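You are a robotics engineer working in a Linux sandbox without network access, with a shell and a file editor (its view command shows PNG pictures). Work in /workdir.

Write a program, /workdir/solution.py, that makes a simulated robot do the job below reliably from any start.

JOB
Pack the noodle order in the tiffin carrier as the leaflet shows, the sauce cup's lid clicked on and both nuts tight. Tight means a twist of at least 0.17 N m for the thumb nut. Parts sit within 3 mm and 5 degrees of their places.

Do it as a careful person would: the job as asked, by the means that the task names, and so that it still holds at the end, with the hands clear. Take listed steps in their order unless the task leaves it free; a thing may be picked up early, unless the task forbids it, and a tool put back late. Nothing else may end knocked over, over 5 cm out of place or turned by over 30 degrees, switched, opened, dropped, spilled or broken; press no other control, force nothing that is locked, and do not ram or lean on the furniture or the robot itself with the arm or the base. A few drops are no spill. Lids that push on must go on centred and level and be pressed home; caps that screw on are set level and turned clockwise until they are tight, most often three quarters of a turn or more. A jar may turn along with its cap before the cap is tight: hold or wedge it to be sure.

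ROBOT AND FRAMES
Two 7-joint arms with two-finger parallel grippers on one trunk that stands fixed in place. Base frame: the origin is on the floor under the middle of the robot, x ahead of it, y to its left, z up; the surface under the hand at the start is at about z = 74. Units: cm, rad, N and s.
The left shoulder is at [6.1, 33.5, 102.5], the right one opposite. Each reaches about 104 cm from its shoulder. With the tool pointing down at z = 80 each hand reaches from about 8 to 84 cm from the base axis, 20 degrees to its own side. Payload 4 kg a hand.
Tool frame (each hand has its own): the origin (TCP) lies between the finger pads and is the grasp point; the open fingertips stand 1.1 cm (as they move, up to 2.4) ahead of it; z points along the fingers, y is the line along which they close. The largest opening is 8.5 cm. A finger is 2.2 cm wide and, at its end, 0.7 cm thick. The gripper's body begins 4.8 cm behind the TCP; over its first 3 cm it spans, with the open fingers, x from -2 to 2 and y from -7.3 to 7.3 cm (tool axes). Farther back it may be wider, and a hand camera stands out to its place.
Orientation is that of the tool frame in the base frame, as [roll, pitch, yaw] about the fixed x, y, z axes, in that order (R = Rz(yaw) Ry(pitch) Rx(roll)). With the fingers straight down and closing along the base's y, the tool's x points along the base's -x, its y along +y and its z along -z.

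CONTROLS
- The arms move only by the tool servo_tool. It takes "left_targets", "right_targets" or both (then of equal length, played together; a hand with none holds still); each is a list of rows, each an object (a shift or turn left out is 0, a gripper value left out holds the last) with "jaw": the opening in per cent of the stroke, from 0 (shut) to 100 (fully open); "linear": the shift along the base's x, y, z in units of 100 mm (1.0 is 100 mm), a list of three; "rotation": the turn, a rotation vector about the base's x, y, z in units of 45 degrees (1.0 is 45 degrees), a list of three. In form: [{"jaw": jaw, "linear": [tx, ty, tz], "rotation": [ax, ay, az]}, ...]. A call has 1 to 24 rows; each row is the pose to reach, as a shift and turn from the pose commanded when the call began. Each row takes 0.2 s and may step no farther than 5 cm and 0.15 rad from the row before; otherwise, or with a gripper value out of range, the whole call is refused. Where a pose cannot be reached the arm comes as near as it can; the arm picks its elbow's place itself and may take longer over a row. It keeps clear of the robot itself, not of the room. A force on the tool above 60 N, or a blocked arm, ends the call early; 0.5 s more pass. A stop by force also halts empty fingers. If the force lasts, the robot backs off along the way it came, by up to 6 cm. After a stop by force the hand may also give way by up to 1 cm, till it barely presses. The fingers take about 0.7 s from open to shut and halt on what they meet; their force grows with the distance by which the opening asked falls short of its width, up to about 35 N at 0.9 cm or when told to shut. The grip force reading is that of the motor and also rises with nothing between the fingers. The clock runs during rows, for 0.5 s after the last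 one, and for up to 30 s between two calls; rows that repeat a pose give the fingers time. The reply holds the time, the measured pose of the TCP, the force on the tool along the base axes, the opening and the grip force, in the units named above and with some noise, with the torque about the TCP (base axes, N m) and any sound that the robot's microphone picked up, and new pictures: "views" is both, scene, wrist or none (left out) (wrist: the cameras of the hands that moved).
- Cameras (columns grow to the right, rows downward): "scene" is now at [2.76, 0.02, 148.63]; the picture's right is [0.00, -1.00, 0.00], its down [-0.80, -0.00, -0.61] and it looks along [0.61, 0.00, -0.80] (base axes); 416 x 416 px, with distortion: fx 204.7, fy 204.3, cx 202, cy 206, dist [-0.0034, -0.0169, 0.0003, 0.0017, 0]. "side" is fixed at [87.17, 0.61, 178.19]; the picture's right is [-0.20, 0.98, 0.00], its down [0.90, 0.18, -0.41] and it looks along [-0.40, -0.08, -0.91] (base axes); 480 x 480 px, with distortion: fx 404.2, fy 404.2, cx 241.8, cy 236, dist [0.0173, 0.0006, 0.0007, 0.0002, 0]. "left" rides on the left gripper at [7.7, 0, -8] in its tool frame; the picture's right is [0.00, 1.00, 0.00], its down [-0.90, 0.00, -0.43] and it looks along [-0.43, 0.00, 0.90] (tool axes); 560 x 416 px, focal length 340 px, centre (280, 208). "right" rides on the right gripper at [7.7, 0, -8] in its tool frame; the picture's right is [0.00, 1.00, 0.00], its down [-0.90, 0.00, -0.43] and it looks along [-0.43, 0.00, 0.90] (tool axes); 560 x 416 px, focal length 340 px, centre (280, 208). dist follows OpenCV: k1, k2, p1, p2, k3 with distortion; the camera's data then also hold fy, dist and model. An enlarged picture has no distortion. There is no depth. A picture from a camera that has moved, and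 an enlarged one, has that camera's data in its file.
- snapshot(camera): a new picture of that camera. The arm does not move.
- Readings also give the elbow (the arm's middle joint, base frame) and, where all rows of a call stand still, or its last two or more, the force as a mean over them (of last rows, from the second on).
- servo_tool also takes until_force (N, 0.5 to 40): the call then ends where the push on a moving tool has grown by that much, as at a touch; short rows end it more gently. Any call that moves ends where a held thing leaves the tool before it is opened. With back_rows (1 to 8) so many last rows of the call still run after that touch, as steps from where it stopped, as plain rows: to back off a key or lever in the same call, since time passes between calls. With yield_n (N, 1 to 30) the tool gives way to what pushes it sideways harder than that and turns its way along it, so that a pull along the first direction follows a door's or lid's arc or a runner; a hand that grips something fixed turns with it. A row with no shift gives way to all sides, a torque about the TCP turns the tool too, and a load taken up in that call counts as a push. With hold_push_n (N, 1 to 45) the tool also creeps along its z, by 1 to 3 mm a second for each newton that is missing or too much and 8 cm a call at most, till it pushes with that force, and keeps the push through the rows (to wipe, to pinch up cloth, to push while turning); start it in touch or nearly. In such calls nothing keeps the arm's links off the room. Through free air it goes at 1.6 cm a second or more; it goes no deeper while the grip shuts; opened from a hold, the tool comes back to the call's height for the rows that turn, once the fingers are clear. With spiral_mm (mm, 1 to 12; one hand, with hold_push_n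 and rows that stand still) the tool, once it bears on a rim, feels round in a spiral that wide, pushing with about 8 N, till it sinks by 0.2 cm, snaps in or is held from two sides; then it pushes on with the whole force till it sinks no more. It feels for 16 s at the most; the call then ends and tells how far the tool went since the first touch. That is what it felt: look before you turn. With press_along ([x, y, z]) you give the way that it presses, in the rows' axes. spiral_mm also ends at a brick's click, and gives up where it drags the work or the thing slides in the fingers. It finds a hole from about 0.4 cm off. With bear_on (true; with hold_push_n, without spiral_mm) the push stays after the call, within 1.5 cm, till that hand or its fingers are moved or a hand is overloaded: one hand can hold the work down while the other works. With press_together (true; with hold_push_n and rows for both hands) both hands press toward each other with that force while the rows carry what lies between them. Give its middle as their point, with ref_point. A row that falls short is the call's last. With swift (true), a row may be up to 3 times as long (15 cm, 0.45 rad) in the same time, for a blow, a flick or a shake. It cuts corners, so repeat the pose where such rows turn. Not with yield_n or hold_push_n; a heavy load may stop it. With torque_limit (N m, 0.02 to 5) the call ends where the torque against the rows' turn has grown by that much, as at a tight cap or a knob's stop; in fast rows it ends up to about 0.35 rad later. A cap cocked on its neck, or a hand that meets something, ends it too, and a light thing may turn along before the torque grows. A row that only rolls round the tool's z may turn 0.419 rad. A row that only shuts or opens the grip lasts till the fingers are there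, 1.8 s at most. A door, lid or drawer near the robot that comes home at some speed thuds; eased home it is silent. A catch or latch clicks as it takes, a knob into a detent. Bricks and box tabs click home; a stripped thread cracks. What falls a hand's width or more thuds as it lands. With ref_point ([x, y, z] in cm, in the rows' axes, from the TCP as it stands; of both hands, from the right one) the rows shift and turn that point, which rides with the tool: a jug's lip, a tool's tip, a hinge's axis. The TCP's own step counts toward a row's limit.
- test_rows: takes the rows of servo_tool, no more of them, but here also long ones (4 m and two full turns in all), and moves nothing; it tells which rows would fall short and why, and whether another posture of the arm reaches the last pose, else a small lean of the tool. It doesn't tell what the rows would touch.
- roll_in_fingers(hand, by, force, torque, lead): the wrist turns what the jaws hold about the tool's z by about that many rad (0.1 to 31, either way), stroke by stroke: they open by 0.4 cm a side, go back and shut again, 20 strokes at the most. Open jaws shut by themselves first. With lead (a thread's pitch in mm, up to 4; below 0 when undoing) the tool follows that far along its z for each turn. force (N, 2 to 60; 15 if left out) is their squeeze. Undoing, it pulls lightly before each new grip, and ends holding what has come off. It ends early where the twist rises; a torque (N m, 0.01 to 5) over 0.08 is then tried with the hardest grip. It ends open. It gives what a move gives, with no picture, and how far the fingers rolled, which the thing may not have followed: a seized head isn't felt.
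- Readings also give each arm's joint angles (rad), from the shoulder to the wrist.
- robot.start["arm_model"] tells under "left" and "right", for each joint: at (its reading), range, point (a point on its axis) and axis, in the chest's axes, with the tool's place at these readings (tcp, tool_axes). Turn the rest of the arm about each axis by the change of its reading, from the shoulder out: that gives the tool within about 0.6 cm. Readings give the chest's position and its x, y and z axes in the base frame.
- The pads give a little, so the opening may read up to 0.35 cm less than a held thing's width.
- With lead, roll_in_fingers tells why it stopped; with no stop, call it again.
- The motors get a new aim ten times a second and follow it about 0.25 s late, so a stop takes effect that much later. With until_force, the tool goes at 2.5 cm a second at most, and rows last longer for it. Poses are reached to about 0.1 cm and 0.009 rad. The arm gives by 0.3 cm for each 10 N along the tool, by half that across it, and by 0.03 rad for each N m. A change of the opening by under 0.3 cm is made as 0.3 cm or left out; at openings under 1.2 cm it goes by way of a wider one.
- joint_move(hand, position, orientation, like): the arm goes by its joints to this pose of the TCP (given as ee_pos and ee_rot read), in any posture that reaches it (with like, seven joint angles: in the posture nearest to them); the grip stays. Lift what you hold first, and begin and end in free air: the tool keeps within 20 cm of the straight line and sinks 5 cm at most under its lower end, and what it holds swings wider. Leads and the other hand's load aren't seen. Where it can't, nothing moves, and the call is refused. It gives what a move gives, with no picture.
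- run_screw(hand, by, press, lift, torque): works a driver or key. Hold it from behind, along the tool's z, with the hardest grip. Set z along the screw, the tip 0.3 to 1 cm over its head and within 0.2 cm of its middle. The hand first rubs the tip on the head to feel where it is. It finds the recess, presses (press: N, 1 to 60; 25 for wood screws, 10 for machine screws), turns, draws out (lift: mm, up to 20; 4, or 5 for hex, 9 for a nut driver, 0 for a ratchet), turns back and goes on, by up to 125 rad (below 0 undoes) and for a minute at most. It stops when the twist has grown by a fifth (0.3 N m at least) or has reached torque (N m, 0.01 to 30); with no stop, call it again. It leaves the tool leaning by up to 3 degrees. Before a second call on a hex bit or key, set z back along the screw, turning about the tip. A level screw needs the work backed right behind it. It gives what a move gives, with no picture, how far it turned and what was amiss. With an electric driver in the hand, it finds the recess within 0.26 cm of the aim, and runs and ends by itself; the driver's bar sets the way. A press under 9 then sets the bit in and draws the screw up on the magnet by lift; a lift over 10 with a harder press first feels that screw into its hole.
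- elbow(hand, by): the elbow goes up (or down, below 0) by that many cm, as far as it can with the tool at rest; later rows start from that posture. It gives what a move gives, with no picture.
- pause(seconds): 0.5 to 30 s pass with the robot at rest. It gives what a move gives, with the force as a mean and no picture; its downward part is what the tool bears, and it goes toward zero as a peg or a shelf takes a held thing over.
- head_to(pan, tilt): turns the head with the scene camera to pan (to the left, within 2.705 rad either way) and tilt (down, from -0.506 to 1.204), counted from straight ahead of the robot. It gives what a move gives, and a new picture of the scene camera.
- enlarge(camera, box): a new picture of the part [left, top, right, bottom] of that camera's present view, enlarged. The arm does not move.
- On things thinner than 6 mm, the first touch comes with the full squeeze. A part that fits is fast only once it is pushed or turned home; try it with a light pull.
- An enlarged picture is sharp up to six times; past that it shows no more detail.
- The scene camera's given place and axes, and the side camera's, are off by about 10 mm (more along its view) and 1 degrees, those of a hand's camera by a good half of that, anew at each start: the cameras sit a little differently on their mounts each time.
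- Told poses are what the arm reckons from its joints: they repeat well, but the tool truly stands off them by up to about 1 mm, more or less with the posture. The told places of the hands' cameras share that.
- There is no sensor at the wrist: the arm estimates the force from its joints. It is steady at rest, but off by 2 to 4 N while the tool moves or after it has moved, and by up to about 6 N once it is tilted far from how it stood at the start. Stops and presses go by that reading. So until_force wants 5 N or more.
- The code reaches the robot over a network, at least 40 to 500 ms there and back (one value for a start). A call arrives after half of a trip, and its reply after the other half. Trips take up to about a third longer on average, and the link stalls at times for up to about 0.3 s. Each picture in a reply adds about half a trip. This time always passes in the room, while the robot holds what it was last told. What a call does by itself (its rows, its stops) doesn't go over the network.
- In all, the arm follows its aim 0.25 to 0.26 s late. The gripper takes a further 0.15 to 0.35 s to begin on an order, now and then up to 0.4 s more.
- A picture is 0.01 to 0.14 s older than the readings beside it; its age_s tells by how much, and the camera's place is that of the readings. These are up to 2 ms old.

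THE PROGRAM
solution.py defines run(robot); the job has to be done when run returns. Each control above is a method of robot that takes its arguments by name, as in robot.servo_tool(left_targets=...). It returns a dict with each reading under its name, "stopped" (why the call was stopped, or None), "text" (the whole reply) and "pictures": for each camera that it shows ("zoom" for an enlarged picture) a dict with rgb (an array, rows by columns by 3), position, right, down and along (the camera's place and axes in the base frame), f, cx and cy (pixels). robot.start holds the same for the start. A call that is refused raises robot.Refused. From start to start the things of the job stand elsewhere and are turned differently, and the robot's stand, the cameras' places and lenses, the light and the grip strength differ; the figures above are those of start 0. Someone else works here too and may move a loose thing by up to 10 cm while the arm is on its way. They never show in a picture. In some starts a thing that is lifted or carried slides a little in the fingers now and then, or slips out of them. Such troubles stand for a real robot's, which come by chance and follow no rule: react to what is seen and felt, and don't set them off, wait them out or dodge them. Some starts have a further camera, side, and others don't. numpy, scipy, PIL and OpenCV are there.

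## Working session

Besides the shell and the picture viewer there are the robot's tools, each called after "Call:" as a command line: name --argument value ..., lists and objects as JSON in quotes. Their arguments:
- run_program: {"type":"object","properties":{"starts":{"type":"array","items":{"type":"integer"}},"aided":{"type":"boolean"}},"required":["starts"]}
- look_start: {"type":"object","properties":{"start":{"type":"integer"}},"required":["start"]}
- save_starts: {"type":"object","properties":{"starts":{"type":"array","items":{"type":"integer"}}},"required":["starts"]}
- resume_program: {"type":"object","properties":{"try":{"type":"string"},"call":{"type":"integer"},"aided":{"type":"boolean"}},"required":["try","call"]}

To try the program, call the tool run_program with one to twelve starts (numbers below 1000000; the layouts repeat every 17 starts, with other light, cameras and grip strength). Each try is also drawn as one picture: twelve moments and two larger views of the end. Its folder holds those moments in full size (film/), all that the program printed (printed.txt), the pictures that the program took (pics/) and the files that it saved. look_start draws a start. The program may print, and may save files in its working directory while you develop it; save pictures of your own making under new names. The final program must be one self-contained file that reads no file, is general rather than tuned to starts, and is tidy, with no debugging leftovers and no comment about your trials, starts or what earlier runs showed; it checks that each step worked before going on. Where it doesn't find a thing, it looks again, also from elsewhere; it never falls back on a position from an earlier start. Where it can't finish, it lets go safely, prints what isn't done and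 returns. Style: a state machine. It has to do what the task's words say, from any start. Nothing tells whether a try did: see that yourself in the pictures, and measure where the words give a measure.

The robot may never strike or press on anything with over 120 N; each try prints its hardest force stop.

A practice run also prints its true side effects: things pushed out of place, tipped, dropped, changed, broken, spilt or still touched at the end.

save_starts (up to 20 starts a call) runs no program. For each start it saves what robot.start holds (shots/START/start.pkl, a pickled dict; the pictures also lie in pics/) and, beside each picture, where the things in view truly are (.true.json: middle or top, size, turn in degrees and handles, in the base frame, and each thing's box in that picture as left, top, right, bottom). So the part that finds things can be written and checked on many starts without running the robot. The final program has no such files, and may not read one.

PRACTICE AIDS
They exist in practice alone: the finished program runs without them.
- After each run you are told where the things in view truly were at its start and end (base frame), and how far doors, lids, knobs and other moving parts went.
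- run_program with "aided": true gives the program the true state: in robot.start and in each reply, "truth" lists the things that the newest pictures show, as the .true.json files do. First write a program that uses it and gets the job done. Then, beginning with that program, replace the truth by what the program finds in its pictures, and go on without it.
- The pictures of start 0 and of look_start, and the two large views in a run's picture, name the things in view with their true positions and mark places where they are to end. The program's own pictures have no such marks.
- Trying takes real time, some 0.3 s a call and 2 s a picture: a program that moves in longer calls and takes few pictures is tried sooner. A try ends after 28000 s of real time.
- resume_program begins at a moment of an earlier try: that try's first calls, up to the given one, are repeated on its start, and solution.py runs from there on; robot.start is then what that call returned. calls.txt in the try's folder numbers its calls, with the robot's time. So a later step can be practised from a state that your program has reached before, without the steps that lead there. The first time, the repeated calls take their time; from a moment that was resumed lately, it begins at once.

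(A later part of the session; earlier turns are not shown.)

View /workdir/runs/002_start1/pics/000_side.png

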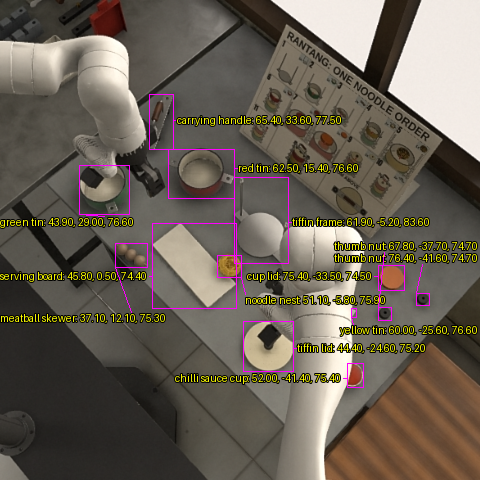

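```bash
cd /workdir; cat > tab.py <<'E'
import json,pickle,glob
for s in range(17):
    d=pickle.load(open(f'shots/{s}/start.pkl','rb'))
    print('== start',s,list(d['pictures']),'L',d['left_ee_pos'],'R',d['right_ee_pos'],d['head pan, tilt'],d['chest position'], d['pictures']['scene']['rgb'].shape, d['pictures']['scene']['f'], d['pictures']['left']['f'])
    t=json.load(open(f'shots/{s}/pics/000_scene.true.json'))['things']
    for o in t:
        print('   %-18s'%o['name'],o['centre'],o['size'],o['yaw'],o['tilt'],o['foot_top_z'], '' if 'box' in o else 'NOBOX')
E
python3 tab.py
```

```text
== start 0 ['scene', 'right', 'left', 'side'] L [44.9, 9.96, 105.88] R [56.45, -44.64, 100.11] [0.002, 0.92] [0.01, 0.0, 102.49] (416, 416, 3) 204.7 340.1
   tiffin frame       [63.9, -1.0, 83.6] [16.2, 11.2, 19.3] -5.0 0 [74.0, 93.3] 
   green tin          [43.7, 23.7, 76.6] [15.8, 10.8, 5.2] 50.0 0 [74.0, 79.2] 
   yellow tin         [64.1, -21.3, 76.6] [15.8, 10.8, 5.2] -123.0 0 [74.0, 79.2] 
   red tin            [64.7, 21.4, 76.6] [15.8, 10.8, 5.2] -98.0 0 [74.0, 79.2] 
   meatball skewer    [48.7, -4.6, 76.0] [9.2, 2.6, 2.6] -5.0 14 [73.6, 78.4] 
   noodle nest        [41.9, -14.6, 75.9] [5.3, 5.2, 2.9] 68.0 14 [73.7, 78.1] 
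   chilli sauce cup   [48.4, -38.0, 75.4] [4.9, 4.9, 2.8] -62.0 0 [74.0, 76.8] 
   tiffin lid         [46.7, -26.6, 75.2] [10.8, 10.8, 2.4] 168.0 0 [74.0, 76.4] 
   carrying handle    [56.7, 38.2, 77.5] [16.0, 2.4, 7.0] -167.0 0 [74.0, 81.0] 
   cup lid            [68.6, -40.5, 74.5] [5.5, 5.5, 1.0] -67.0 0 [74.0, 75.0] 
   thumb nut          [40.1, -41.5, 74.7] [2.4, 2.3, 1.4] 150.0 0 [74.0, 75.4] 
   thumb nut          [50.9, -45.3, 74.7] [2.4, 2.3, 1.4] -58.0 0 [74.0, 75.4] 
   serving board      [44.0, -3.0, 74.4] [20.0, 8.5, 0.8] -90.0 0 [74.0, 74.8] 
   handle board       [28.7, -69.3, 81.3] [19.8, 1.2, 11.0] -90.0 0 [75.8, 86.8] 
== start 1 ['scene', 'right', 'left', 'side'] L [44.41, 11.82, 104.71] R [46.37, -28.49, 104.61] [-0.038, 0.97] [-0.01, -0.01, 102.49] (416, 416, 3) 225.4 340.1
   tiffin frame       [61.9, -5.2, 83.6] [16.2, 11.2, 19.3] -93.0 0 [74.0, 93.3] 
   green tin          [43.9, 29.0, 76.6] [15.8, 10.8, 5.2] -113.0 0 [74.0, 79.2] 
   yellow tin         [60.0, -25.6, 76.6] [15.8, 10.8, 5.2] -78.0 0 [74.0, 79.2] 
   red tin            [62.5, 15.4, 76.6] [15.8, 10.8, 5.2] -64.0 0 [74.0, 79.2] 
   meatball skewer    [37.1, 12.1, 75.3] [9.2, 2.6, 2.6] -79.0 0 [74.0, 76.6] 
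   noodle nest        [51.1, -5.8, 75.9] [5.3, 5.2, 2.9] -116.0 15 [73.6, 78.2] 
   chilli sauce cup   [52.0, -41.4, 75.4] [4.9, 4.9, 2.8] -110.0 0 [74.0, 76.8] 
   tiffin lid         [44.4, -24.6, 75.2] [10.8, 10.8, 2.4] 158.0 0 [74.0, 76.4] 
   carrying handle    [65.4, 33.6, 77.5] [16.0, 2.4, 7.0] 31.0 0 [74.0, 81.0] 
   cup lid            [75.4, -33.5, 74.5] [5.5, 5.5, 1.0] 173.0 0 [74.0, 75.0] 
   thumb nut          [76.4, -41.6, 74.7] [2.4, 2.3, 1.4] 109.0 0 [74.0, 75.4] NOBOX
   thumb nut          [67.8, -37.7, 74.7] [2.4, 2.3, 1.4] -28.0 0 [74.0, 75.4] 
   serving board      [45.8, 0.5, 74.4] [20.0, 8.5, 0.8] -94.0 0 [74.0, 74.8] 
== start 2 ['scene', 'right', 'left', 'side'] L [53.32, 10.57, 101.88] R [46.82, -41.7, 106.94] [-0.115, 0.916] [0.01, -0.0, 102.48] (416, 416, 3) 205.7 340.1
   tiffin frame       [73.5, -10.9, 83.6] [16.2, 11.2, 19.3] -19.0 0 [74.0, 93.3] 
   green tin          [55.1, 16.7, 76.6] [15.8, 10.8, 5.2] 7.0 0 [74.0, 79.2] 
   yellow tin         [73.9, -28.9, 76.6] [15.8, 10.8, 5.2] -91.0 0 [74.0, 79.2] 
   red tin            [71.9, 7.6, 76.6] [15.8, 10.8, 5.2] -81.0 0 [74.0, 79.2] 
   meatball skewer    [48.3, -23.2, 75.3] [9.2, 2.6, 2.6] 89.0 0 [74.0, 76.6] 
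   noodle nest        [55.1, -13.2, 76.2] [5.3, 5.2, 2.9] -31.0 0 [74.8, 77.7] 
   chilli sauce cup   [60.1, -48.8, 75.4] [4.9, 4.9, 2.8] 62.0 0 [74.0, 76.8] 
   tiffin lid         [58.5, -27.5, 75.2] [10.8, 10.8, 2.4] -9.0 0 [74.0, 76.4] 
   carrying handle    [64.8, 35.7, 77.5] [16.0, 2.4, 7.0] 45.0 0 [74.0, 81.0] 
   cup lid            [72.1, -42.4, 74.5] [5.5, 5.5, 1.0] -81.0 0 [74.0, 75.0] 
   thumb nut          [83.0, -50.1, 74.7] [2.4, 2.3, 1.4] 47.0 0 [74.0, 75.4] NOBOX
   thumb nut          [56.9, -37.6, 74.7] [2.4, 2.3, 1.4] 84.0 0 [74.0, 75.4] NOBOX
   serving board      [55.0, -2.9, 74.4] [20.0, 8.5, 0.8] -106.0 0 [74.0, 74.8] 
   handle board       [38.7, -74.3, 81.3] [19.8, 1.2, 11.0] -90.0 0 [75.8, 86.8] 
== start 3 ['scene', 'right', 'left', 'side'] L [37.34, 4.07, 104.34] R [47.66, -32.89, 100.75] [-0.002, 0.929] [-0.0, -0.0, 102.49] (416, 416, 3) 217.3 340.1
   tiffin frame       [63.3, -3.6, 83.6] [16.2, 11.2, 19.3] -118.0 0 [74.0, 93.3] 
   green tin          [44.8, 26.5, 76.6] [15.8, 10.8, 5.2] 5.0 0 [74.0, 79.2] 
   yellow tin         [66.8, -25.3, 76.6] [15.8, 10.8, 5.2] -96.0 0 [74.0, 79.2] 
   red tin            [64.9, 16.8, 76.6] [15.8, 10.8, 5.2] -106.0 0 [74.0, 79.2] 
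   meatball skewer    [47.4, 9.2, 76.1] [9.2, 2.6, 2.6] 13.0 0 [74.8, 77.4] 
   noodle nest        [37.5, -2.9, 75.9] [5.3, 5.2, 2.9] -135.0 14 [73.6, 78.2] 
   chilli sauce cup   [45.5, -36.8, 75.4] [4.9, 4.9, 2.8] 172.0 0 [74.0, 76.8] 
   tiffin lid         [51.9, -22.5, 75.2] [10.8, 10.8, 2.4] -24.0 0 [74.0, 76.4] 
   carrying handle    [59.0, 35.9, 77.5] [16.0, 2.4, 7.0] 77.0 0 [74.0, 81.0] 
   cup lid            [53.6, -40.7, 74.5] [5.5, 5.5, 1.0] 22.0 0 [74.0, 75.0] 
   thumb nut          [39.5, -35.7, 74.7] [2.4, 2.3, 1.4] 24.0 0 [74.0, 75.4] 
   thumb nut          [64.2, -41.7, 74.7] [2.4, 2.3, 1.4] -133.0 0 [74.0, 75.4] 
   serving board      [43.5, 0.5, 74.4] [20.0, 8.5, 0.8] -91.0 0 [74.0, 74.8] 
== start 4 ['scene', 'right', 'left', 'side'] L [52.38, 14.51, 99.76] R [45.17, -30.2, 108.52] [-0.099, 0.782] [-0.0, 0.01, 102.47] (416, 416, 3) 204.4 340.1
   tiffin frame       [63.4, -0.4, 83.6] [16.2, 11.2, 19.3] 91.0 0 [74.0, 93.3] 
   green tin          [47.3, 26.3, 76.6] [15.8, 10.8, 5.2] -72.0 0 [74.0, 79.2] 
   yellow tin         [63.4, -21.3, 76.6] [15.8, 10.8, 5.2] -93.0 0 [74.0, 79.2] 
   red tin            [64.9, 18.9, 76.6] [15.8, 10.8, 5.2] -98.0 0 [74.0, 79.2] 
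   meatball skewer    [47.4, 6.9, 75.8] [9.2, 2.6, 2.6] 28.0 9 [73.7, 77.8] 
   noodle nest        [45.8, -8.0, 76.2] [5.3, 5.2, 2.9] -110.0 0 [74.8, 77.7] 
   chilli sauce cup   [42.6, -37.0, 75.4] [4.9, 4.9, 2.8] -125.0 0 [74.0, 76.8] 
   tiffin lid         [45.0, -24.7, 75.2] [10.8, 10.8, 2.4] -148.0 0 [74.0, 76.4] 
   carrying handle    [66.6, 36.5, 77.5] [16.0, 2.4, 7.0] -4.0 0 [74.0, 81.0] 
   cup lid            [73.1, -41.8, 74.5] [5.5, 5.5, 1.0] -176.0 0 [74.0, 75.0] 
   thumb nut          [58.3, -37.2, 74.7] [2.4, 2.3, 1.4] -157.0 0 [74.0, 75.4] NOBOX
   thumb nut          [69.4, -35.4, 74.7] [2.4, 2.3, 1.4] -136.0 0 [74.0, 75.4] NOBOX
   serving board      [41.9, -2.0, 74.4] [20.0, 8.5, 0.8] -86.0 0 [74.0, 74.8] 
   leaflet            [83.0, -6.2, 87.3] [42.0, 19.3, 26.5] -89.0 0 [74.0, 100.5] 
== start 5 ['scene', 'right', 'left', 'side'] L [44.88, 9.98, 103.46] R [52.31, -34.58, 101.49] [0.045, 0.888] [0.01, -0.0, 102.47] (416, 416, 3) 214.8 340.1
   tiffin frame       [66.2, -4.5, 83.6] [16.2, 11.2, 19.3] -167.0 0 [74.0, 93.3] 
   green tin          [53.0, 21.5, 76.6] [15.8, 10.8, 5.2] 91.0 0 [74.0, 79.2] 
   yellow tin         [69.6, -26.0, 76.6] [15.8, 10.8, 5.2] -80.0 0 [74.0, 79.2] 
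   red tin            [70.5, 19.0, 76.6] [15.8, 10.8, 5.2] -66.0 0 [74.0, 79.2] 
   meatball skewer    [46.5, 3.3, 76.1] [9.2, 2.6, 2.6] -171.0 0 [74.8, 77.4] 
   noodle nest        [50.3, -11.1, 76.2] [5.3, 5.2, 2.9] -91.0 0 [74.8, 77.7] 
   chilli sauce cup   [49.3, -38.1, 75.4] [4.9, 4.9, 2.8] 16.0 0 [74.0, 76.8] 
   tiffin lid         [54.2, -24.6, 75.2] [10.8, 10.8, 2.4] -80.0 0 [74.0, 76.4] 
   carrying handle    [56.8, 39.8, 77.5] [16.0, 2.4, 7.0] 135.0 0 [74.0, 81.0] 
   cup lid            [90.3, -31.9, 74.5] [5.5, 5.5, 1.0] 71.0 0 [74.0, 75.0] 
   thumb nut          [56.1, -40.6, 74.7] [2.4, 2.3, 1.4] 112.0 0 [74.0, 75.4] 
   thumb nut          [67.5, -37.9, 74.7] [2.4, 2.3, 1.4] 164.0 0 [74.0, 75.4] 
   serving board      [49.8, -1.1, 74.4] [20.0, 8.5, 0.8] -97.0 0 [74.0, 74.8] 
   handle board       [33.7, -69.3, 81.3] [19.8, 1.2, 11.0] -90.0 0 [75.8, 86.8] 
== start 6 ['scene', 'right', 'left', 'side'] L [44.4, 11.99, 106.41] R [47.0, -27.29, 108.58] [-0.063, 0.84] [0.01, 0.01, 102.49] (416, 416, 3) 223.7 340.1
   tiffin frame       [59.1, -2.6, 83.6] [16.2, 11.2, 19.3] -119.0 0 [74.0, 93.3] 
   green tin          [46.3, 25.5, 76.6] [15.8, 10.8, 5.2] -96.0 0 [74.0, 79.2] 
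   yellow tin         [63.0, -23.8, 76.6] [15.8, 10.8, 5.2] -90.0 0 [74.0, 79.2] 
   red tin            [61.7, 17.3, 76.6] [15.8, 10.8, 5.2] -88.0 0 [74.0, 79.2] 
   meatball skewer    [38.2, 3.1, 75.8] [9.2, 2.6, 2.6] 125.0 9 [73.8, 77.8] 
   noodle nest        [44.0, -11.3, 76.2] [5.3, 5.2, 2.9] 171.0 0 [74.8, 77.7] 
   chilli sauce cup   [47.0, -40.0, 75.4] [4.9, 4.9, 2.8] 97.0 0 [74.0, 76.8] 
   tiffin lid         [47.2, -22.7, 75.2] [10.8, 10.8, 2.4] 19.0 0 [74.0, 76.4] 
   carrying handle    [66.2, 31.0, 77.5] [16.0, 2.4, 7.0] -21.0 0 [74.0, 81.0] 
   cup lid            [55.7, -37.0, 74.5] [5.5, 5.5, 1.0] -155.0 0 [74.0, 75.0] 
   thumb nut          [78.8, -37.8, 74.7] [2.4, 2.3, 1.4] 171.0 0 [74.0, 75.4] 
   thumb nut          [65.0, -37.8, 74.7] [2.4, 2.3, 1.4] 68.0 0 [74.0, 75.4] 
   serving board      [43.7, -2.7, 74.4] [20.0, 8.5, 0.8] -88.0 0 [74.0, 74.8] 
== start 7 ['scene', 'right', 'left', 'side'] L [52.25, 15.01, 98.67] R [43.17, -33.11, 106.72] [0.065, 0.787] [0.01, 0.0, 102.48] (416, 416, 3) 205.2 340.1
   tiffin frame       [61.1, -2.6, 83.6] [16.2, 11.2, 19.3] 5.0 0 [74.0, 93.3] 
   green tin          [43.9, 24.1, 76.6] [15.8, 10.8, 5.2] 66.0 0 [74.0, 79.2] 
   yellow tin         [62.8, -23.9, 76.6] [15.8, 10.8, 5.2] -121.0 0 [74.0, 79.2] 
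   red tin            [62.9, 16.3, 76.6] [15.8, 10.8, 5.2] -71.0 0 [74.0, 79.2] 
   meatball skewer    [40.3, -0.2, 76.1] [9.2, 2.6, 2.6] 24.0 0 [74.8, 77.4] 
   noodle nest        [42.0, -9.9, 76.2] [5.3, 5.2, 2.9] -99.0 0 [74.8, 77.7] 
   chilli sauce cup   [48.6, -35.0, 75.4] [4.9, 4.9, 2.8] 95.0 0 [74.0, 76.8] 
   tiffin lid         [46.0, -21.7, 75.2] [10.8, 10.8, 2.4] -90.0 0 [74.0, 76.4] 
   carrying handle    [68.3, 32.9, 77.5] [16.0, 2.4, 7.0] 147.0 0 [74.0, 81.0] 
   cup lid            [60.2, -40.9, 74.5] [5.5, 5.5, 1.0] 169.0 0 [74.0, 75.0] 
   thumb nut          [69.9, -40.2, 74.7] [2.4, 2.3, 1.4] 10.0 0 [74.0, 75.4] NOBOX
   thumb nut          [78.7, -41.1, 74.7] [2.4, 2.3, 1.4] 92.0 0 [74.0, 75.4] NOBOX
   serving board      [42.9, -3.8, 74.4] [20.0, 8.5, 0.8] -99.0 0 [74.0, 74.8] 
   leaflet            [85.2, -8.9, 87.3] [42.0, 19.3, 26.5] -88.0 0 [74.0, 100.5] 
== start 8 ['scene', 'right', 'left', 'side'] L [52.69, 13.09, 98.8] R [43.62, -32.42, 107.21] [-0.038, 0.983] [0.0, 0.01, 102.5] (416, 416, 3) 228.4 340.1
   tiffin frame       [63.2, 4.1, 83.6] [16.2, 11.2, 19.3] 177.0 0 [74.0, 93.3] 
   green tin          [46.0, 16.9, 76.6] [15.8, 10.8, 5.2] -91.0 0 [74.0, 79.2] 
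   yellow tin         [65.4, -24.5, 76.6] [15.8, 10.8, 5.2] 94.0 0 [74.0, 79.2] 
   red tin            [68.4, 27.0, 76.6] [15.8, 10.8, 5.2] -55.0 0 [74.0, 79.2] 
   meatball skewer    [37.3, -4.8, 75.3] [9.2, 2.6, 2.6] 79.0 78 [73.7, 76.8] 
   noodle nest        [55.9, -8.7, 75.4] [5.3, 5.2, 2.9] 173.0 0 [74.0, 76.9] 
   chilli sauce cup   [39.7, -41.5, 75.4] [4.9, 4.9, 2.8] -47.0 0 [74.0, 76.8] 
   tiffin lid         [44.4, -22.5, 75.2] [10.8, 10.8, 2.4] -146.0 0 [74.0, 76.4] 
   carrying handle    [49.4, 35.4, 77.5] [16.0, 2.4, 7.0] 100.0 0 [74.0, 81.0] 
   cup lid            [64.4, -40.4, 74.5] [5.5, 5.5, 1.0] -125.0 0 [74.0, 75.0] 
   thumb nut          [54.9, -19.4, 74.7] [2.4, 2.3, 1.4] 171.0 0 [74.0, 75.4] 
   thumb nut          [50.0, -34.2, 74.7] [2.4, 2.3, 1.4] -144.0 0 [74.0, 75.4] 
   serving board      [44.0, -3.0, 74.4] [20.0, 8.5, 0.8] -90.0 0 [74.0, 74.8] 
   leaflet            [87.1, -8.4, 87.3] [42.0, 19.3, 26.5] -97.0 0 [74.0, 100.5] 
== start 9 ['scene', 'right', 'left', 'side'] L [42.84, 16.74, 108.28] R [44.95, -30.58, 107.0] [0.093, 0.972] [-0.01, 0.02, 102.48] (416, 416, 3) 205.6 340.1
   tiffin frame       [60.0, 1.7, 83.6] [16.2, 11.2, 19.3] 108.0 0 [74.0, 93.3] 
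   green tin          [46.9, 20.9, 76.6] [15.8, 10.8, 5.2] -157.0 0 [74.0, 79.2] 
   yellow tin         [64.7, -25.6, 76.6] [15.8, 10.8, 5.2] -79.0 0 [74.0, 79.2] 
   red tin            [66.3, 25.6, 76.6] [15.8, 10.8, 5.2] 77.0 0 [74.0, 79.2] 
   meatball skewer    [40.9, 3.3, 76.0] [9.2, 2.6, 2.6] 156.0 15 [73.5, 78.5] 
   noodle nest        [41.3, -31.7, 75.4] [5.3, 5.2, 2.9] -179.0 0 [74.0, 76.9] 
   chilli sauce cup   [52.4, -35.1, 75.4] [4.9, 4.9, 2.8] -115.0 0 [74.0, 76.8] 
   tiffin lid         [45.1, -19.2, 75.2] [10.8, 10.8, 2.4] 0.0 0 [74.0, 76.4] 
   carrying handle    [50.1, 38.5, 77.5] [16.0, 2.4, 7.0] 136.0 0 [74.0, 81.0] 
   cup lid            [81.4, -30.0, 74.5] [5.5, 5.5, 1.0] -179.0 0 [74.0, 75.0] 
   thumb nut          [74.8, -40.3, 74.7] [2.4, 2.3, 1.4] -174.0 0 [74.0, 75.4] NOBOX
   thumb nut          [57.9, -13.5, 74.7] [2.4, 2.3, 1.4] -72.0 0 [74.0, 75.4] 
   serving board      [45.1, -1.4, 74.4] [20.0, 8.5, 0.8] -95.0 0 [74.0, 74.8] 
== start 10 ['scene', 'right', 'left', 'side'] L [37.42, 4.01, 104.15] R [46.31, -28.47, 104.22] [-0.105, 0.815] [0.03, -0.02, 102.48] (416, 416, 3) 224.5 340.1
   tiffin frame       [68.0, -3.7, 83.6] [16.2, 11.2, 19.3] -106.0 0 [74.0, 93.3] 
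   green tin          [49.9, 19.3, 76.6] [15.8, 10.8, 5.2] -89.0 0 [74.0, 79.2] 
   yellow tin         [67.3, -24.4, 76.6] [15.8, 10.8, 5.2] -87.0 0 [74.0, 79.2] 
   red tin            [68.7, 17.4, 76.6] [15.8, 10.8, 5.2] -103.0 0 [74.0, 79.2] 
   meatball skewer    [44.4, 4.3, 76.1] [9.2, 2.6, 2.6] 41.0 0 [74.8, 77.4] 
   noodle nest        [48.4, -10.4, 76.2] [5.3, 5.2, 2.9] 81.0 0 [74.8, 77.7] 
   chilli sauce cup   [45.3, -42.8, 75.4] [4.9, 4.9, 2.8] -47.0 0 [74.0, 76.8] 
   tiffin lid         [52.4, -22.1, 75.2] [10.8, 10.8, 2.4] -79.0 0 [74.0, 76.4] 
   carrying handle    [53.6, 32.7, 77.5] [16.0, 2.4, 7.0] 18.0 0 [74.0, 81.0] 
   cup lid            [63.6, -41.6, 74.5] [5.5, 5.5, 1.0] 50.0 0 [74.0, 75.0] 
   thumb nut          [83.1, -39.4, 74.7] [2.4, 2.3, 1.4] -165.0 0 [74.0, 75.4] NOBOX
   thumb nut          [56.6, -31.7, 74.7] [2.4, 2.3, 1.4] 168.0 0 [74.0, 75.4] 
   serving board      [47.9, -1.5, 74.4] [20.0, 8.5, 0.8] -90.0 0 [74.0, 74.8] 
== start 11 ['scene', 'right', 'left', 'side'] L [52.29, 14.75, 99.74] R [52.12, -34.89, 102.37] [0.052, 1.038] [0.0, -0.02, 102.49] (416, 416, 3) 229.1 340.1
   tiffin frame       [59.6, -2.5, 83.6] [16.2, 11.2, 19.3] 25.0 0 [74.0, 93.3] 
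   green tin          [48.6, 21.4, 76.6] [15.8, 10.8, 5.2] 149.0 0 [74.0, 79.2] 
   yellow tin         [60.4, -24.4, 76.6] [15.8, 10.8, 5.2] -102.0 0 [74.0, 79.2] 
   red tin            [74.2, 28.1, 76.6] [15.8, 10.8, 5.2] 17.0 0 [74.0, 79.2] 
   meatball skewer    [44.7, -10.1, 76.1] [9.2, 2.6, 2.6] 97.0 0 [74.8, 77.4] 
   noodle nest        [36.9, -12.3, 76.0] [5.3, 5.2, 2.9] -16.0 17 [73.6, 78.3] 
   chilli sauce cup   [43.0, -40.7, 75.4] [4.9, 4.9, 2.8] 111.0 0 [74.0, 76.8] 
   tiffin lid         [44.5, -26.1, 75.2] [10.8, 10.8, 2.4] 9.0 0 [74.0, 76.4] 
   carrying handle    [53.9, 41.9, 77.5] [16.0, 2.4, 7.0] 141.0 0 [74.0, 81.0] 
   cup lid            [57.2, -39.3, 74.5] [5.5, 5.5, 1.0] -146.0 0 [74.0, 75.0] 
   thumb nut          [50.1, -40.5, 74.7] [2.4, 2.3, 1.4] 64.0 0 [74.0, 75.4] 
   thumb nut          [77.0, -28.2, 74.7] [2.4, 2.3, 1.4] 173.0 0 [74.0, 75.4] 
   serving board      [42.3, -3.1, 74.4] [20.0, 8.5, 0.8] -90.0 0 [74.0, 74.8] 
   leaflet            [85.9, -3.5, 87.3] [42.0, 19.3, 26.5] -87.0 0 [74.0, 100.5] 
== start 12 ['scene', 'right', 'left', 'side'] L [37.66, 1.16, 100.6] R [50.4, -37.33, 103.31] [-0.072, 0.969] [0.01, 0.01, 102.48] (416, 416, 3) 205.1 340.1
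   tiffin frame       [65.3, -11.1, 83.6] [16.2, 11.2, 19.3] 20.0 0 [74.0, 93.3] 
   green tin          [50.8, 12.5, 76.6] [15.8, 10.8, 5.2] -149.0 0 [74.0, 79.2] 
   yellow tin         [67.2, -29.4, 76.6] [15.8, 10.8, 5.2] -93.0 0 [74.0, 79.2] 
   red tin            [68.8, 12.3, 76.6] [15.8, 10.8, 5.2] 84.0 0 [74.0, 79.2] 
   meatball skewer    [48.5, -10.7, 76.1] [9.2, 2.6, 2.6] -7.0 0 [74.8, 77.4] 
   noodle nest        [58.0, -42.0, 75.4] [5.3, 5.2, 2.9] 85.0 0 [74.0, 76.9] 
   chilli sauce cup   [68.8, -45.4, 75.4] [4.9, 4.9, 2.8] -99.0 0 [74.0, 76.8] 
   tiffin lid         [49.5, -30.7, 75.2] [10.8, 10.8, 2.4] -104.0 0 [74.0, 76.4] 
   carrying handle    [83.0, 26.3, 77.5] [16.0, 2.4, 7.0] -173.0 0 [74.0, 81.0] 
   cup lid            [48.5, -45.0, 74.5] [5.5, 5.5, 1.0] 14.0 0 [74.0, 75.0] 
   thumb nut          [83.2, -48.3, 74.7] [2.4, 2.3, 1.4] 48.0 0 [74.0, 75.4] NOBOX
   thumb nut          [85.5, -39.0, 74.7] [2.4, 2.3, 1.4] -27.0 0 [74.0, 75.4] NOBOX
   serving board      [48.6, -8.2, 74.4] [20.0, 8.5, 0.8] -94.0 0 [74.0, 74.8] 
== start 13 ['scene', 'right', 'left', 'side'] L [44.58, 11.32, 104.76] R [49.19, -31.12, 105.39] [0.01, 1.065] [-0.01, 0.01, 102.49] (416, 416, 3) 216.7 340.1
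   tiffin frame       [58.0, -5.7, 83.6] [16.2, 11.2, 19.3] 87.0 0 [74.0, 93.3] 
   green tin          [43.8, 22.1, 76.6] [15.8, 10.8, 5.2] 100.0 0 [74.0, 79.2] 
   yellow tin         [77.0, -36.4, 76.6] [15.8, 10.8, 5.2] -136.0 0 [74.0, 79.2] 
   red tin            [60.7, 17.1, 76.6] [15.8, 10.8, 5.2] 7.0 0 [74.0, 79.2] 
   meatball skewer    [42.8, -3.8, 76.1] [9.2, 2.6, 2.6] -44.0 0 [74.8, 77.4] 
   noodle nest        [41.1, -13.0, 76.0] [5.3, 5.2, 2.9] 171.0 18 [73.8, 78.2] 
   chilli sauce cup   [70.9, -16.0, 75.4] [4.9, 4.9, 2.8] -95.0 0 [74.0, 76.8] 
   tiffin lid         [45.9, -31.2, 75.2] [10.8, 10.8, 2.4] -49.0 0 [74.0, 76.4] 
   carrying handle    [62.5, 33.8, 77.5] [16.0, 2.4, 7.0] 94.0 0 [74.0, 81.0] 
   cup lid            [61.1, -21.0, 74.5] [5.5, 5.5, 1.0] -3.0 0 [74.0, 75.0] 
   thumb nut          [48.4, -42.0, 74.7] [2.4, 2.3, 1.4] 81.0 0 [74.0, 75.4] 
   thumb nut          [71.9, -2.6, 74.7] [2.4, 2.3, 1.4] 26.0 0 [74.0, 75.4] 
   serving board      [42.3, -2.1, 74.4] [20.0, 8.5, 0.8] -96.0 0 [74.0, 74.8] 
== start 14 ['scene', 'right', 'left', 'side'] L [45.28, 8.09, 103.24] R [50.52, -42.86, 106.55] [-0.11, 1.028] [0.01, -0.01, 102.48] (416, 416, 3) 223.5 340.1
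   tiffin frame       [61.4, -7.5, 83.6] [16.2, 11.2, 19.3] -100.0 0 [74.0, 93.3] 
   green tin          [47.6, 18.9, 76.6] [15.8, 10.8, 5.2] 82.0 0 [74.0, 79.2] 
   yellow tin         [62.0, -27.5, 76.6] [15.8, 10.8, 5.2] 167.0 0 [74.0, 79.2] 
   red tin            [67.6, 30.2, 76.6] [15.8, 10.8, 5.2] 179.0 0 [74.0, 79.2] 
   meatball skewer    [47.4, -1.2, 76.1] [9.2, 2.6, 2.6] 171.0 0 [74.8, 77.4] 
   noodle nest        [65.2, 7.5, 75.4] [5.3, 5.2, 2.9] 146.0 0 [74.0, 76.9] 
   chilli sauce cup   [41.0, -40.8, 75.4] [4.9, 4.9, 2.8] -38.0 0 [74.0, 76.8] 
   tiffin lid         [44.2, -25.9, 75.2] [10.8, 10.8, 2.4] -21.0 0 [74.0, 76.4] 
   carrying handle    [36.4, -1.0, 77.5] [16.0, 2.4, 7.0] -90.0 0 [74.0, 81.0] 
   cup lid            [49.5, -39.8, 74.5] [5.5, 5.5, 1.0] -71.0 0 [74.0, 75.0] 
   thumb nut          [64.9, -37.6, 74.7] [2.4, 2.3, 1.4] 175.0 0 [74.0, 75.4] 
   thumb nut          [77.7, -41.8, 74.7] [2.4, 2.3, 1.4] 32.0 0 [74.0, 75.4] 
   serving board      [44.0, -3.0, 74.4] [20.0, 8.5, 0.8] -90.0 0 [74.0, 74.8] 
   handle board       [28.7, -69.3, 81.3] [19.8, 1.2, 11.0] -90.0 0 [75.8, 86.8] NOBOX
   leaflet            [84.5, 0.4, 87.3] [42.0, 19.3, 26.5] -94.0 0 [74.0, 100.5] 
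== start 15 ['scene', 'right', 'left', 'side'] L [53.77, 8.29, 101.52] R [50.02, -37.8, 103.92] [0.012, 0.817] [0.01, 0.01, 102.48] (416, 416, 3) 234.0 340.1
   tiffin frame       [62.0, -7.2, 83.6] [16.2, 11.2, 19.3] 11.0 0 [74.0, 93.3] 
   green tin          [46.8, 17.8, 76.6] [15.8, 10.8, 5.2] -24.0 0 [74.0, 79.2] 
   yellow tin         [61.7, -24.3, 76.6] [15.8, 10.8, 5.2] -85.0 0 [74.0, 79.2] 
   red tin            [65.9, 11.1, 76.6] [15.8, 10.8, 5.2] -87.0 0 [74.0, 79.2] 
   meatball skewer    [40.9, 1.6, 76.1] [9.2, 2.6, 2.6] 159.0 0 [74.8, 77.4] 
   noodle nest        [42.1, -10.7, 76.2] [5.3, 5.2, 2.9] -14.0 0 [74.8, 77.7] 
   chilli sauce cup   [61.2, -39.5, 75.4] [4.9, 4.9, 2.8] -116.0 0 [74.0, 76.8] 
   tiffin lid         [46.9, -24.0, 75.2] [10.8, 10.8, 2.4] -79.0 0 [74.0, 76.4] 
   carrying handle    [51.5, 32.6, 77.5] [16.0, 2.4, 7.0] -165.0 0 [74.0, 81.0] 
   cup lid            [73.4, -40.5, 74.5] [5.5, 5.5, 1.0] 115.0 0 [74.0, 75.0] 
   thumb nut          [72.9, -22.0, 74.7] [2.4, 2.3, 1.4] -167.0 0 [74.0, 75.4] 
   thumb nut          [79.0, -27.1, 74.7] [2.4, 2.3, 1.4] 166.0 0 [74.0, 75.4] 
   serving board      [44.9, -3.8, 74.4] [20.0, 8.5, 0.8] -83.0 0 [74.0, 74.8] 
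   leaflet            [87.7, -2.5, 87.3] [42.0, 19.3, 26.5] -90.0 0 [74.0, 100.5] 
   handle board       [28.7, -69.3, 81.3] [19.8, 1.2, 11.0] -90.0 0 [75.8, 86.8] NOBOX
== start 16 ['scene', 'right', 'left', 'side'] L [53.83, 7.36, 103.01] R [47.13, -27.09, 108.33] [0.003, 0.972] [0.01, 0.0, 102.48] (416, 416, 3) 211.3 340.1
   tiffin frame       [68.0, -0.9, 83.6] [16.2, 11.2, 19.3] -77.0 0 [74.0, 93.3] 
   green tin          [48.7, 20.5, 76.6] [15.8, 10.8, 5.2] -101.0 0 [74.0, 79.2] 
   yellow tin         [69.1, -19.4, 76.6] [15.8, 10.8, 5.2] 13.0 0 [74.0, 79.2] 
   red tin            [66.5, 20.6, 76.6] [15.8, 10.8, 5.2] -70.0 0 [74.0, 79.2] 
   meatball skewer    [43.6, -1.6, 75.2] [9.2, 2.6, 2.6] -80.0 140 [73.4, 77.1] 
   noodle nest        [53.9, -5.1, 76.2] [5.3, 5.2, 2.9] -171.0 0 [74.8, 77.7] 
   chilli sauce cup   [48.2, -41.1, 75.4] [4.9, 4.9, 2.8] 71.0 0 [74.0, 76.8] 
   tiffin lid         [52.5, -22.5, 75.2] [10.8, 10.8, 2.4] -85.0 0 [74.0, 76.4] 
   carrying handle    [57.5, 34.7, 77.5] [16.0, 2.4, 7.0] 16.0 0 [74.0, 81.0] 
   cup lid            [60.1, -34.7, 74.5] [5.5, 5.5, 1.0] -70.0 0 [74.0, 75.0] 
   thumb nut          [61.9, -42.8, 74.7] [2.4, 2.3, 1.4] -166.0 0 [74.0, 75.4] 
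   thumb nut          [70.5, -34.7, 74.7] [2.4, 2.3, 1.4] 45.0 0 [74.0, 75.4] 
   serving board      [51.6, -3.6, 74.4] [20.0, 8.5, 0.8] -91.0 0 [74.0, 74.8] 
   leaflet            [93.1, -0.8, 87.3] [42.0, 19.3, 26.5] -78.0 0 [74.0, 100.5] 
```

```bash
cd /workdir; cat > solution.py <<'E'
def run(robot):
    r=robot.head_to(pan=0.0,tilt=0.65)
    print(r['text'])
    r=robot.enlarge(camera='scene',box=[160,130,300,270])
    print(r['text'])
    print({k:v for k,v in r['pictures']['zoom'].items() if k!='rgb'}, r['pictures']['zoom']['rgb'].shape)
    r=robot.enlarge(camera='scene',box=[175,150,245,220])
    r=robot.enlarge(camera='scene',box=[215,150,285,220])
    r=robot.enlarge(camera='side',box=[40,330,300,480])
    print({k:v for k,v in r['pictures']['zoom'].items() if k!='rgb'}, r['pictures']['zoom']['rgb'].shape)
E
```

```text
(no output)
```

Call:
run_program --starts '[0]'

```text
start 0: the program ran to its end; ended at 4 s after 5 calls; force stops 0; side effects: none; picture: runs/003_start0/film.png
truly, at the start (base frame, cm): tiffin frame middle [63.9, -1.0, 83.6], turned -5.0 degrees; green tin middle [43.7, 23.7, 76.6], turned 50.0 degrees; yellow tin middle [64.1, -21.3, 76.6], turned -123.0 degrees; red tin middle [64.7, 21.4, 76.6], turned -98.0 degrees; meatball skewer middle [48.7, -4.6, 76.0], turned -5.0 degrees; noodle nest middle [41.9, -14.6, 75.9], turned 68.0 degrees; chilli sauce cup middle [48.4, -38.0, 75.4], turned -62.0 degrees; tiffin lid middle [46.7, -26.6, 75.2], turned 168.0 degrees; carrying handle middle [56.7, 38.2, 77.5], turned -167.0 degrees; cup lid middle [68.6, -40.5, 74.5], turned -67.0 degrees; thumb nut middle [40.1, -41.5, 74.7], turned 150.0 degrees; thumb nut middle [50.9, -45.3, 74.7], turned -58.0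 degrees; serving board middle [44.0, -3.0, 74.4], turned -90.0 degrees; handle board middle [28.7, -69.3, 81.3], turned -90.0 degrees
truly, at the end (base frame, cm): tiffin frame middle [63.9, -1.0, 83.6], turned -5.0 degrees; green tin middle [43.7, 23.7, 76.6], turned 50.0 degrees; yellow tin middle [64.1, -21.3, 76.6], turned -123.0 degrees; red tin middle [64.7, 21.4, 76.6], turned -98.0 degrees; meatball skewer middle [48.7, -4.6, 76.0], turned -5.0 degrees; noodle nest middle [41.9, -14.6, 75.9], turned 68.0 degrees; chilli sauce cup middle [48.4, -38.0, 75.4], turned -62.0 degrees; tiffin lid middle [46.7, -26.6, 75.2], turned 168.0 degrees; carrying handle middle [56.7, 38.2, 77.5], turned -167.0 degrees; cup lid middle [68.6, -40.5, 74.5], turned -67.0 degrees; thumb nut middle [40.1, -41.5, 74.7], turned 150.0 degrees; thumb nut middle [50.9, -45.3, 74.7], turned -58.0 degrees; serving board middle [44.0, -3.0, 74.4], turned -90.0 degrees; handle board middle [28.7, -69.3, 81.3], turned -90.0 degrees
time: 1.4
left_ee_pos: [44.9, 9.96, 105.89]
left_ee_rot: [-3.142, 0.002, -3.141]
left_wrist_force: [0.0, -0.1, -0.1]
left_torque: [0.02, 0.02, 0.01]
left_opening: 8.52
left_gripper_force: 0.0
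left_joint angles: [0.248, 0.377, -0.426, 1.384, 0.155, 1.41, 2.471]
left_elbow: [20.9, 29.82, 141.7]
right_ee_pos: [56.46, -44.62, 100.11]
right_ee_rot: [3.141, 0.002, 3.141]
right_wrist_force: [-0.1, 0.1, 0.0]
right_torque: [-0.01, -0.02, 0.0]
right_opening: 8.52
right_gripper_force: 0.2
right_joint angles: [0.347, 0.71, 1.126, 1.316, -0.632, 1.489, -2.421]
right_elbow: [32.5, -24.39, 133.99]
chest position: [0.01, 0.0, 102.49]
chest axes: [[1.0, 0.0, 0.0], [0.0, 1.0, 0.0], [0.0, 0.0, 1.0]]
head pan, tilt: [-0.002, 0.649]
2.96 times; it has an f, cx and cy of its own
{'position': array([ 4.2900e+00, -1.0000e-02,  1.5112e+02]), 'right': array([-0.0012, -1.    ,  0.    ]), 'down': array([-6.047e-01,  7.000e-04, -7.964e-01]), 'along': array([ 0.7964, -0.0009, -0.6047]), 'f': 605.9, 'cx': 125.2, 'cy': 225.8, 'age_s': 0.026} (416, 416, 3)
{'position': array([ 87.17,   0.61, 178.19]), 'right': array([-0.1956,  0.9807,  0.    ]), 'down': array([ 0.8955,  0.1786, -0.4076]), 'along': array([-0.3997, -0.0797, -0.9132]), 'f': 749.4, 'cx': 372.1, 'cy': 29.7, 'age_s': 0.038} (480, 480, 3)
```

```bash
cd /workdir; ls -R runs/003_start0; cat runs/003_start0/calls.txt
```

```text
runs/003_start0:
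calls.txt
film
film.png
pics
printed.txt
solution.py

runs/003_start0/film:
00_0s.png
01_0s.png
02_0s.png
03_1s.png
04_1s.png
05_1s.png
06_1s.png
07_1s.png
08_1s.png
09_4s.png
10_4s.png
11_4s.png

runs/003_start0/pics:
000_left.json
000_left.png
000_right.json
000_right.png
000_scene.json
000_scene.png
000_side.json
000_side.png
001_scene.json
001_scene.png
002_zoom.json
002_zoom.png
003_zoom.json
003_zoom.png
004_zoom.json
004_zoom.png
005_zoom.json
005_zoom.png
1 1.4 s head_to
2 2.0 s enlarge
3 2.6 s enlarge
4 3.2 s enlarge
5 3.8 s enlarge
```

View /workdir/runs/003_start0/pics/002_zoom.png

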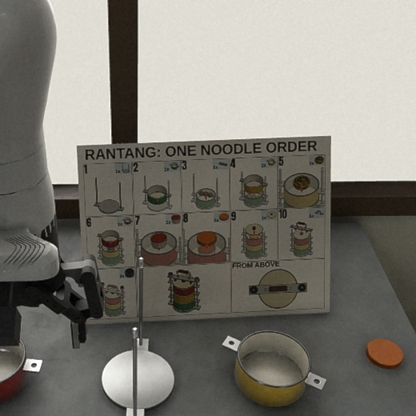

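View /workdir/runs/003_start0/pics/005_zoom.png

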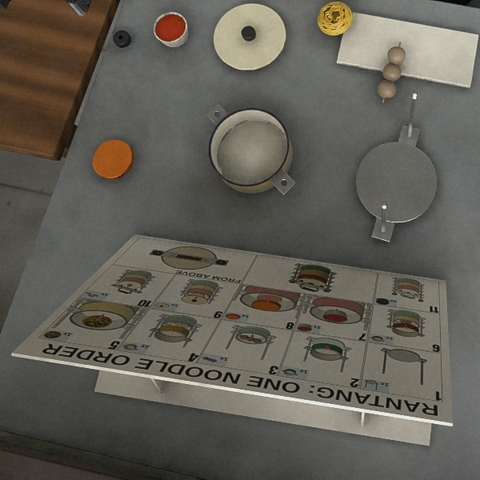

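View /workdir/runs/003_start0/film.png

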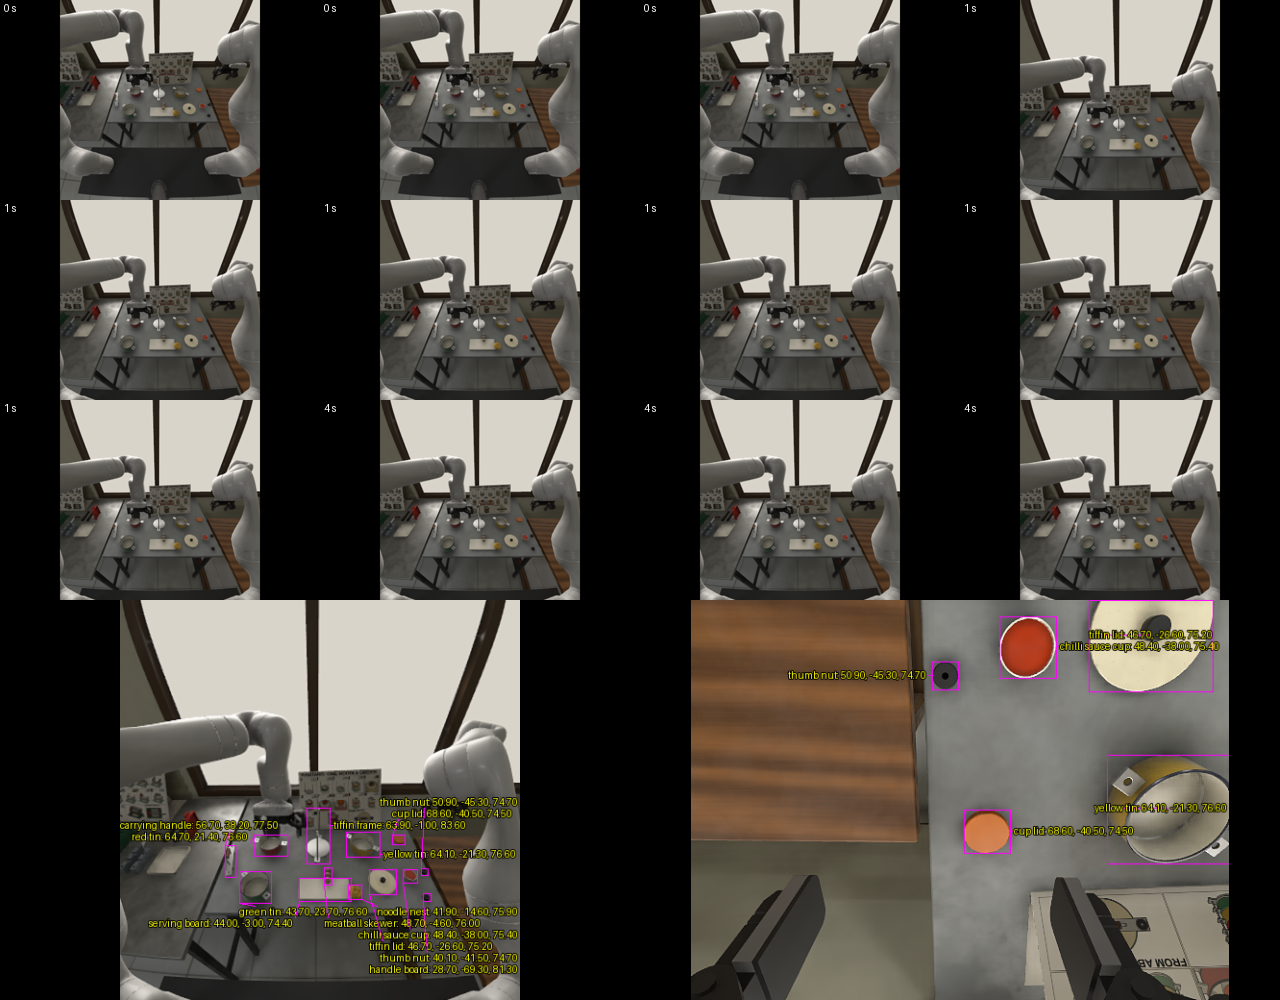

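```bash
cd /workdir; mkdir -p dev; cat > dev/base.py <<'E'
import math
import numpy as np
import cv2
from scipy.spatial.transform import Rotation as Rot

DOWN = np.diag([-1.0, 1.0, -1.0])
CAM_AT = np.array([7.7, 0.0, -8.0])
CAM_ALONG = np.array([-0.4305, 0.0, 0.9026])

def rz(a): return Rot.from_rotvec([0, 0, a]).as_matrix()
def ry(a): return Rot.from_rotvec([0, a, 0]).as_matrix()
def rx(a): return Rot.from_rotvec([a, 0, 0]).as_matrix()

class Arm:
    def __init__(self, robot, side):
        self.robot, self.side = robot, side
        self.take(robot.start)
        self.p, self.R = self.mp.copy(), self.mR.copy()
    def take(self, r):
        self.last = r
        s = self.side
        self.mp = np.array(r[s + '_ee_pos'], float)
        self.mR = Rot.from_euler('xyz', r[s + '_ee_rot']).as_matrix()
        self.F = np.array(r[s + '_wrist_force'], float)
        self.T = np.array(r[s + '_torque'], float)
        self.opening = r[s + '_opening']
        self.q = np.array(r[s + '_joint angles'])
    def rows(self, p, R, step=4.0, turn=0.14, jaw=None):
        d = np.asarray(p, float) - self.p
        w = Rot.from_matrix(R @ self.R.T).as_rotvec()
        n = max(1, int(math.ceil(max(np.linalg.norm(d) / step, np.linalg.norm(w) / turn))))
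        return d, w, n
    def go(self, p=None, R=None, step=4.0, turn=0.14, jaw=None, hold=0, **kw):
        p = self.p if p is None else np.asarray(p, float)
        R = self.R if R is None else R
        while True:
            d, w, n = self.rows(p, R, step, turn)
            m = min(n, 24 - hold)
            rows = [{'linear': list(d * k / n / 10), 'rotation': list(w * k / n / (math.pi / 4))} for k in range(1, m + 1)]
            if m == n: rows += [dict(rows[-1]) for _ in range(hold)]
            if jaw is not None: rows[0]['jaw'] = jaw
            k2 = dict(kw)
            if m < n: k2.pop('views', None)
            r = self.robot.servo_tool(**{self.side + '_targets': rows}, **k2)
            self.take(r)
            if r['stopped']:
                self.p, self.R = self.mp.copy(), self.mR.copy()
                return r
            self.p = self.p + d * m / n
            self.R = Rot.from_rotvec(w * m / n).as_matrix() @ self.R
            if m == n: return r
    def look(self, target, dist, R):
        cam = np.asarray(target, float) - dist * (R @ CAM_ALONG)
        return cam - R @ CAM_AT
E
cat dev/base.py > solution.py; cat >> solution.py <<'E'
def run(robot):
    L=Arm(robot,'left'); Rr=Arm(robot,'right')
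    R=ry(-math.radians(35))@DOWN
    p=L.look([84,-3,88],38,R)
    print(p)
    r=L.go(p,R,views='wrist',hold=2)
    print(r['text'])
    for y in (0,130):
      for x in (60,210,360):
        robot.enlarge(camera='left',box=[x,y+40,x+175,y+170])
    robot.enlarge(camera='left',box=[80,230,280,380])
    robot.enlarge(camera='left',box=[280,230,480,380])
E
```

```text
(no output)
```

Call:
run_program --starts '[0]'

```text
start 0: the program ran to its end; ended at 8 s after 9 calls; force stops 0; side effects: none; picture: runs/004_start0/film.png
truly, at the start (base frame, cm): tiffin frame middle [63.9, -1.0, 83.6], turned -5.0 degrees; green tin middle [43.7, 23.7, 76.6], turned 50.0 degrees; yellow tin middle [64.1, -21.3, 76.6], turned -123.0 degrees; red tin middle [64.7, 21.4, 76.6], turned -98.0 degrees; meatball skewer middle [48.7, -4.6, 76.0], turned -5.0 degrees; noodle nest middle [41.9, -14.6, 75.9], turned 68.0 degrees; chilli sauce cup middle [48.4, -38.0, 75.4], turned -62.0 degrees; tiffin lid middle [46.7, -26.6, 75.2], turned 168.0 degrees; carrying handle middle [56.7, 38.2, 77.5], turned -167.0 degrees; cup lid middle [68.6, -40.5, 74.5], turned -67.0 degrees; thumb nut middle [40.1, -41.5, 74.7], turned 150.0 degrees; thumb nut middle [50.9, -45.3, 74.7], turned -58.0 degrees; serving board middle [44.0, -3.0, 74.4], turned -90.0 degrees; handle board middle [28.7, -69.3, 81.3], turned -90.0 degrees
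truly, at the end (base frame, cm): tiffin frame middle [63.9, -1.0, 83.6], turned -5.0 degrees; green tin middle [43.7, 23.7, 76.6], turned 50.0 degrees; yellow tin middle [64.1, -21.3, 76.6], turned -123.0 degrees; red tin middle [64.7, 21.4, 76.6], turned -98.0 degrees; meatball skewer middle [48.7, -4.6, 76.0], turned -5.0 degrees; noodle nest middle [41.9, -14.6, 75.9], turned 68.0 degrees; chilli sauce cup middle [48.4, -38.0, 75.4], turned -62.0 degrees; tiffin lid middle [46.7, -26.6, 75.2], turned 168.0 degrees; carrying handle middle [56.7, 38.2, 77.5], turned -167.0 degrees; cup lid middle [68.6, -40.5, 74.5], turned -67.0 degrees; thumb nut middle [40.1, -41.5, 74.7], turned 150.0 degrees; thumb nut middle [50.9, -45.3, 74.7], turned -58.0 degrees; leaflet middle [86.2, -12.7, 87.3], turned -87.0 degrees; serving board middle [44.0, -3.0, 74.4], turned -90.0 degrees; handle board middle [28.7, -69.3, 81.3], turned -90.0 degrees
[ 61.82259046  -3.         104.57611742]
time: 2.3
left_ee_pos: [61.8, -2.97, 104.58]
left_ee_rot: [-3.14, 0.611, -3.138]
left_wrist_force: [0.1, 1.9, 0.0]
left_mean force: [1.0, 2.3, -0.12]
left_torque: [-0.22, 0.12, -0.1]
left_opening: 8.52
left_gripper_force: 0.0
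left_joint angles: [0.614, 0.569, -0.248, 1.281, 0.698, 0.96, 2.032]
left_elbow: [24.69, 20.49, 138.0]
right_ee_pos: [56.45, -44.64, 100.11]
right_ee_rot: [3.141, 0.002, 3.141]
right_wrist_force: [-1.2, 0.4, 0.4]
right_mean force: [-1.18, 0.47, 0.22]
right_torque: [-0.08, -0.19, -0.01]
right_opening: 8.52
right_gripper_force: 0.1
right_joint angles: [0.347, 0.71, 1.126, 1.316, -0.632, 1.489, -2.421]
right_elbow: [32.5, -24.39, 133.99]
left joints allow a turn about the tool's z of: [1.047, -6.109]
chest position: [0.01, 0.0, 102.49]
chest axes: [[1.0, 0.0, 0.0], [0.0, 1.0, 0.0], [0.0, 0.0, 1.0]]
head pan, tilt: [0.002, 0.92]
```

View /workdir/runs/004_start0/pics/001_left.png

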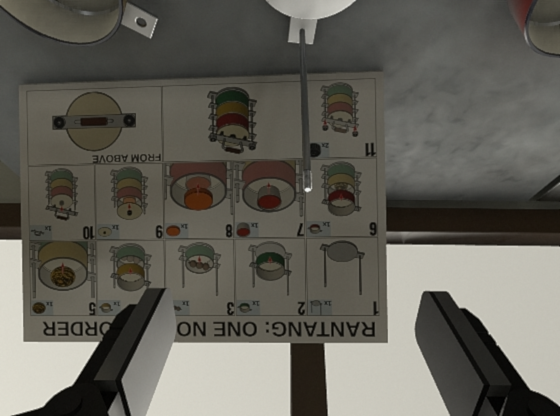

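```bash
cd /workdir; cat dev/base.py > solution.py; cat >> solution.py <<'E'
def run(robot):
    L=Arm(robot,'left'); Rr=Arm(robot,'right')
    R=ry(-math.radians(45))@DOWN
    p=L.look([85,-12.7,92],40,R)
    print(p)
    r=L.go(p,R,views='wrist',hold=2)
    for y in (40,130,215):
      for x in (90,215,340):
        robot.enlarge(camera='left',box=[x,y,x+140,y+104])
E
```

```text
(no output)
```

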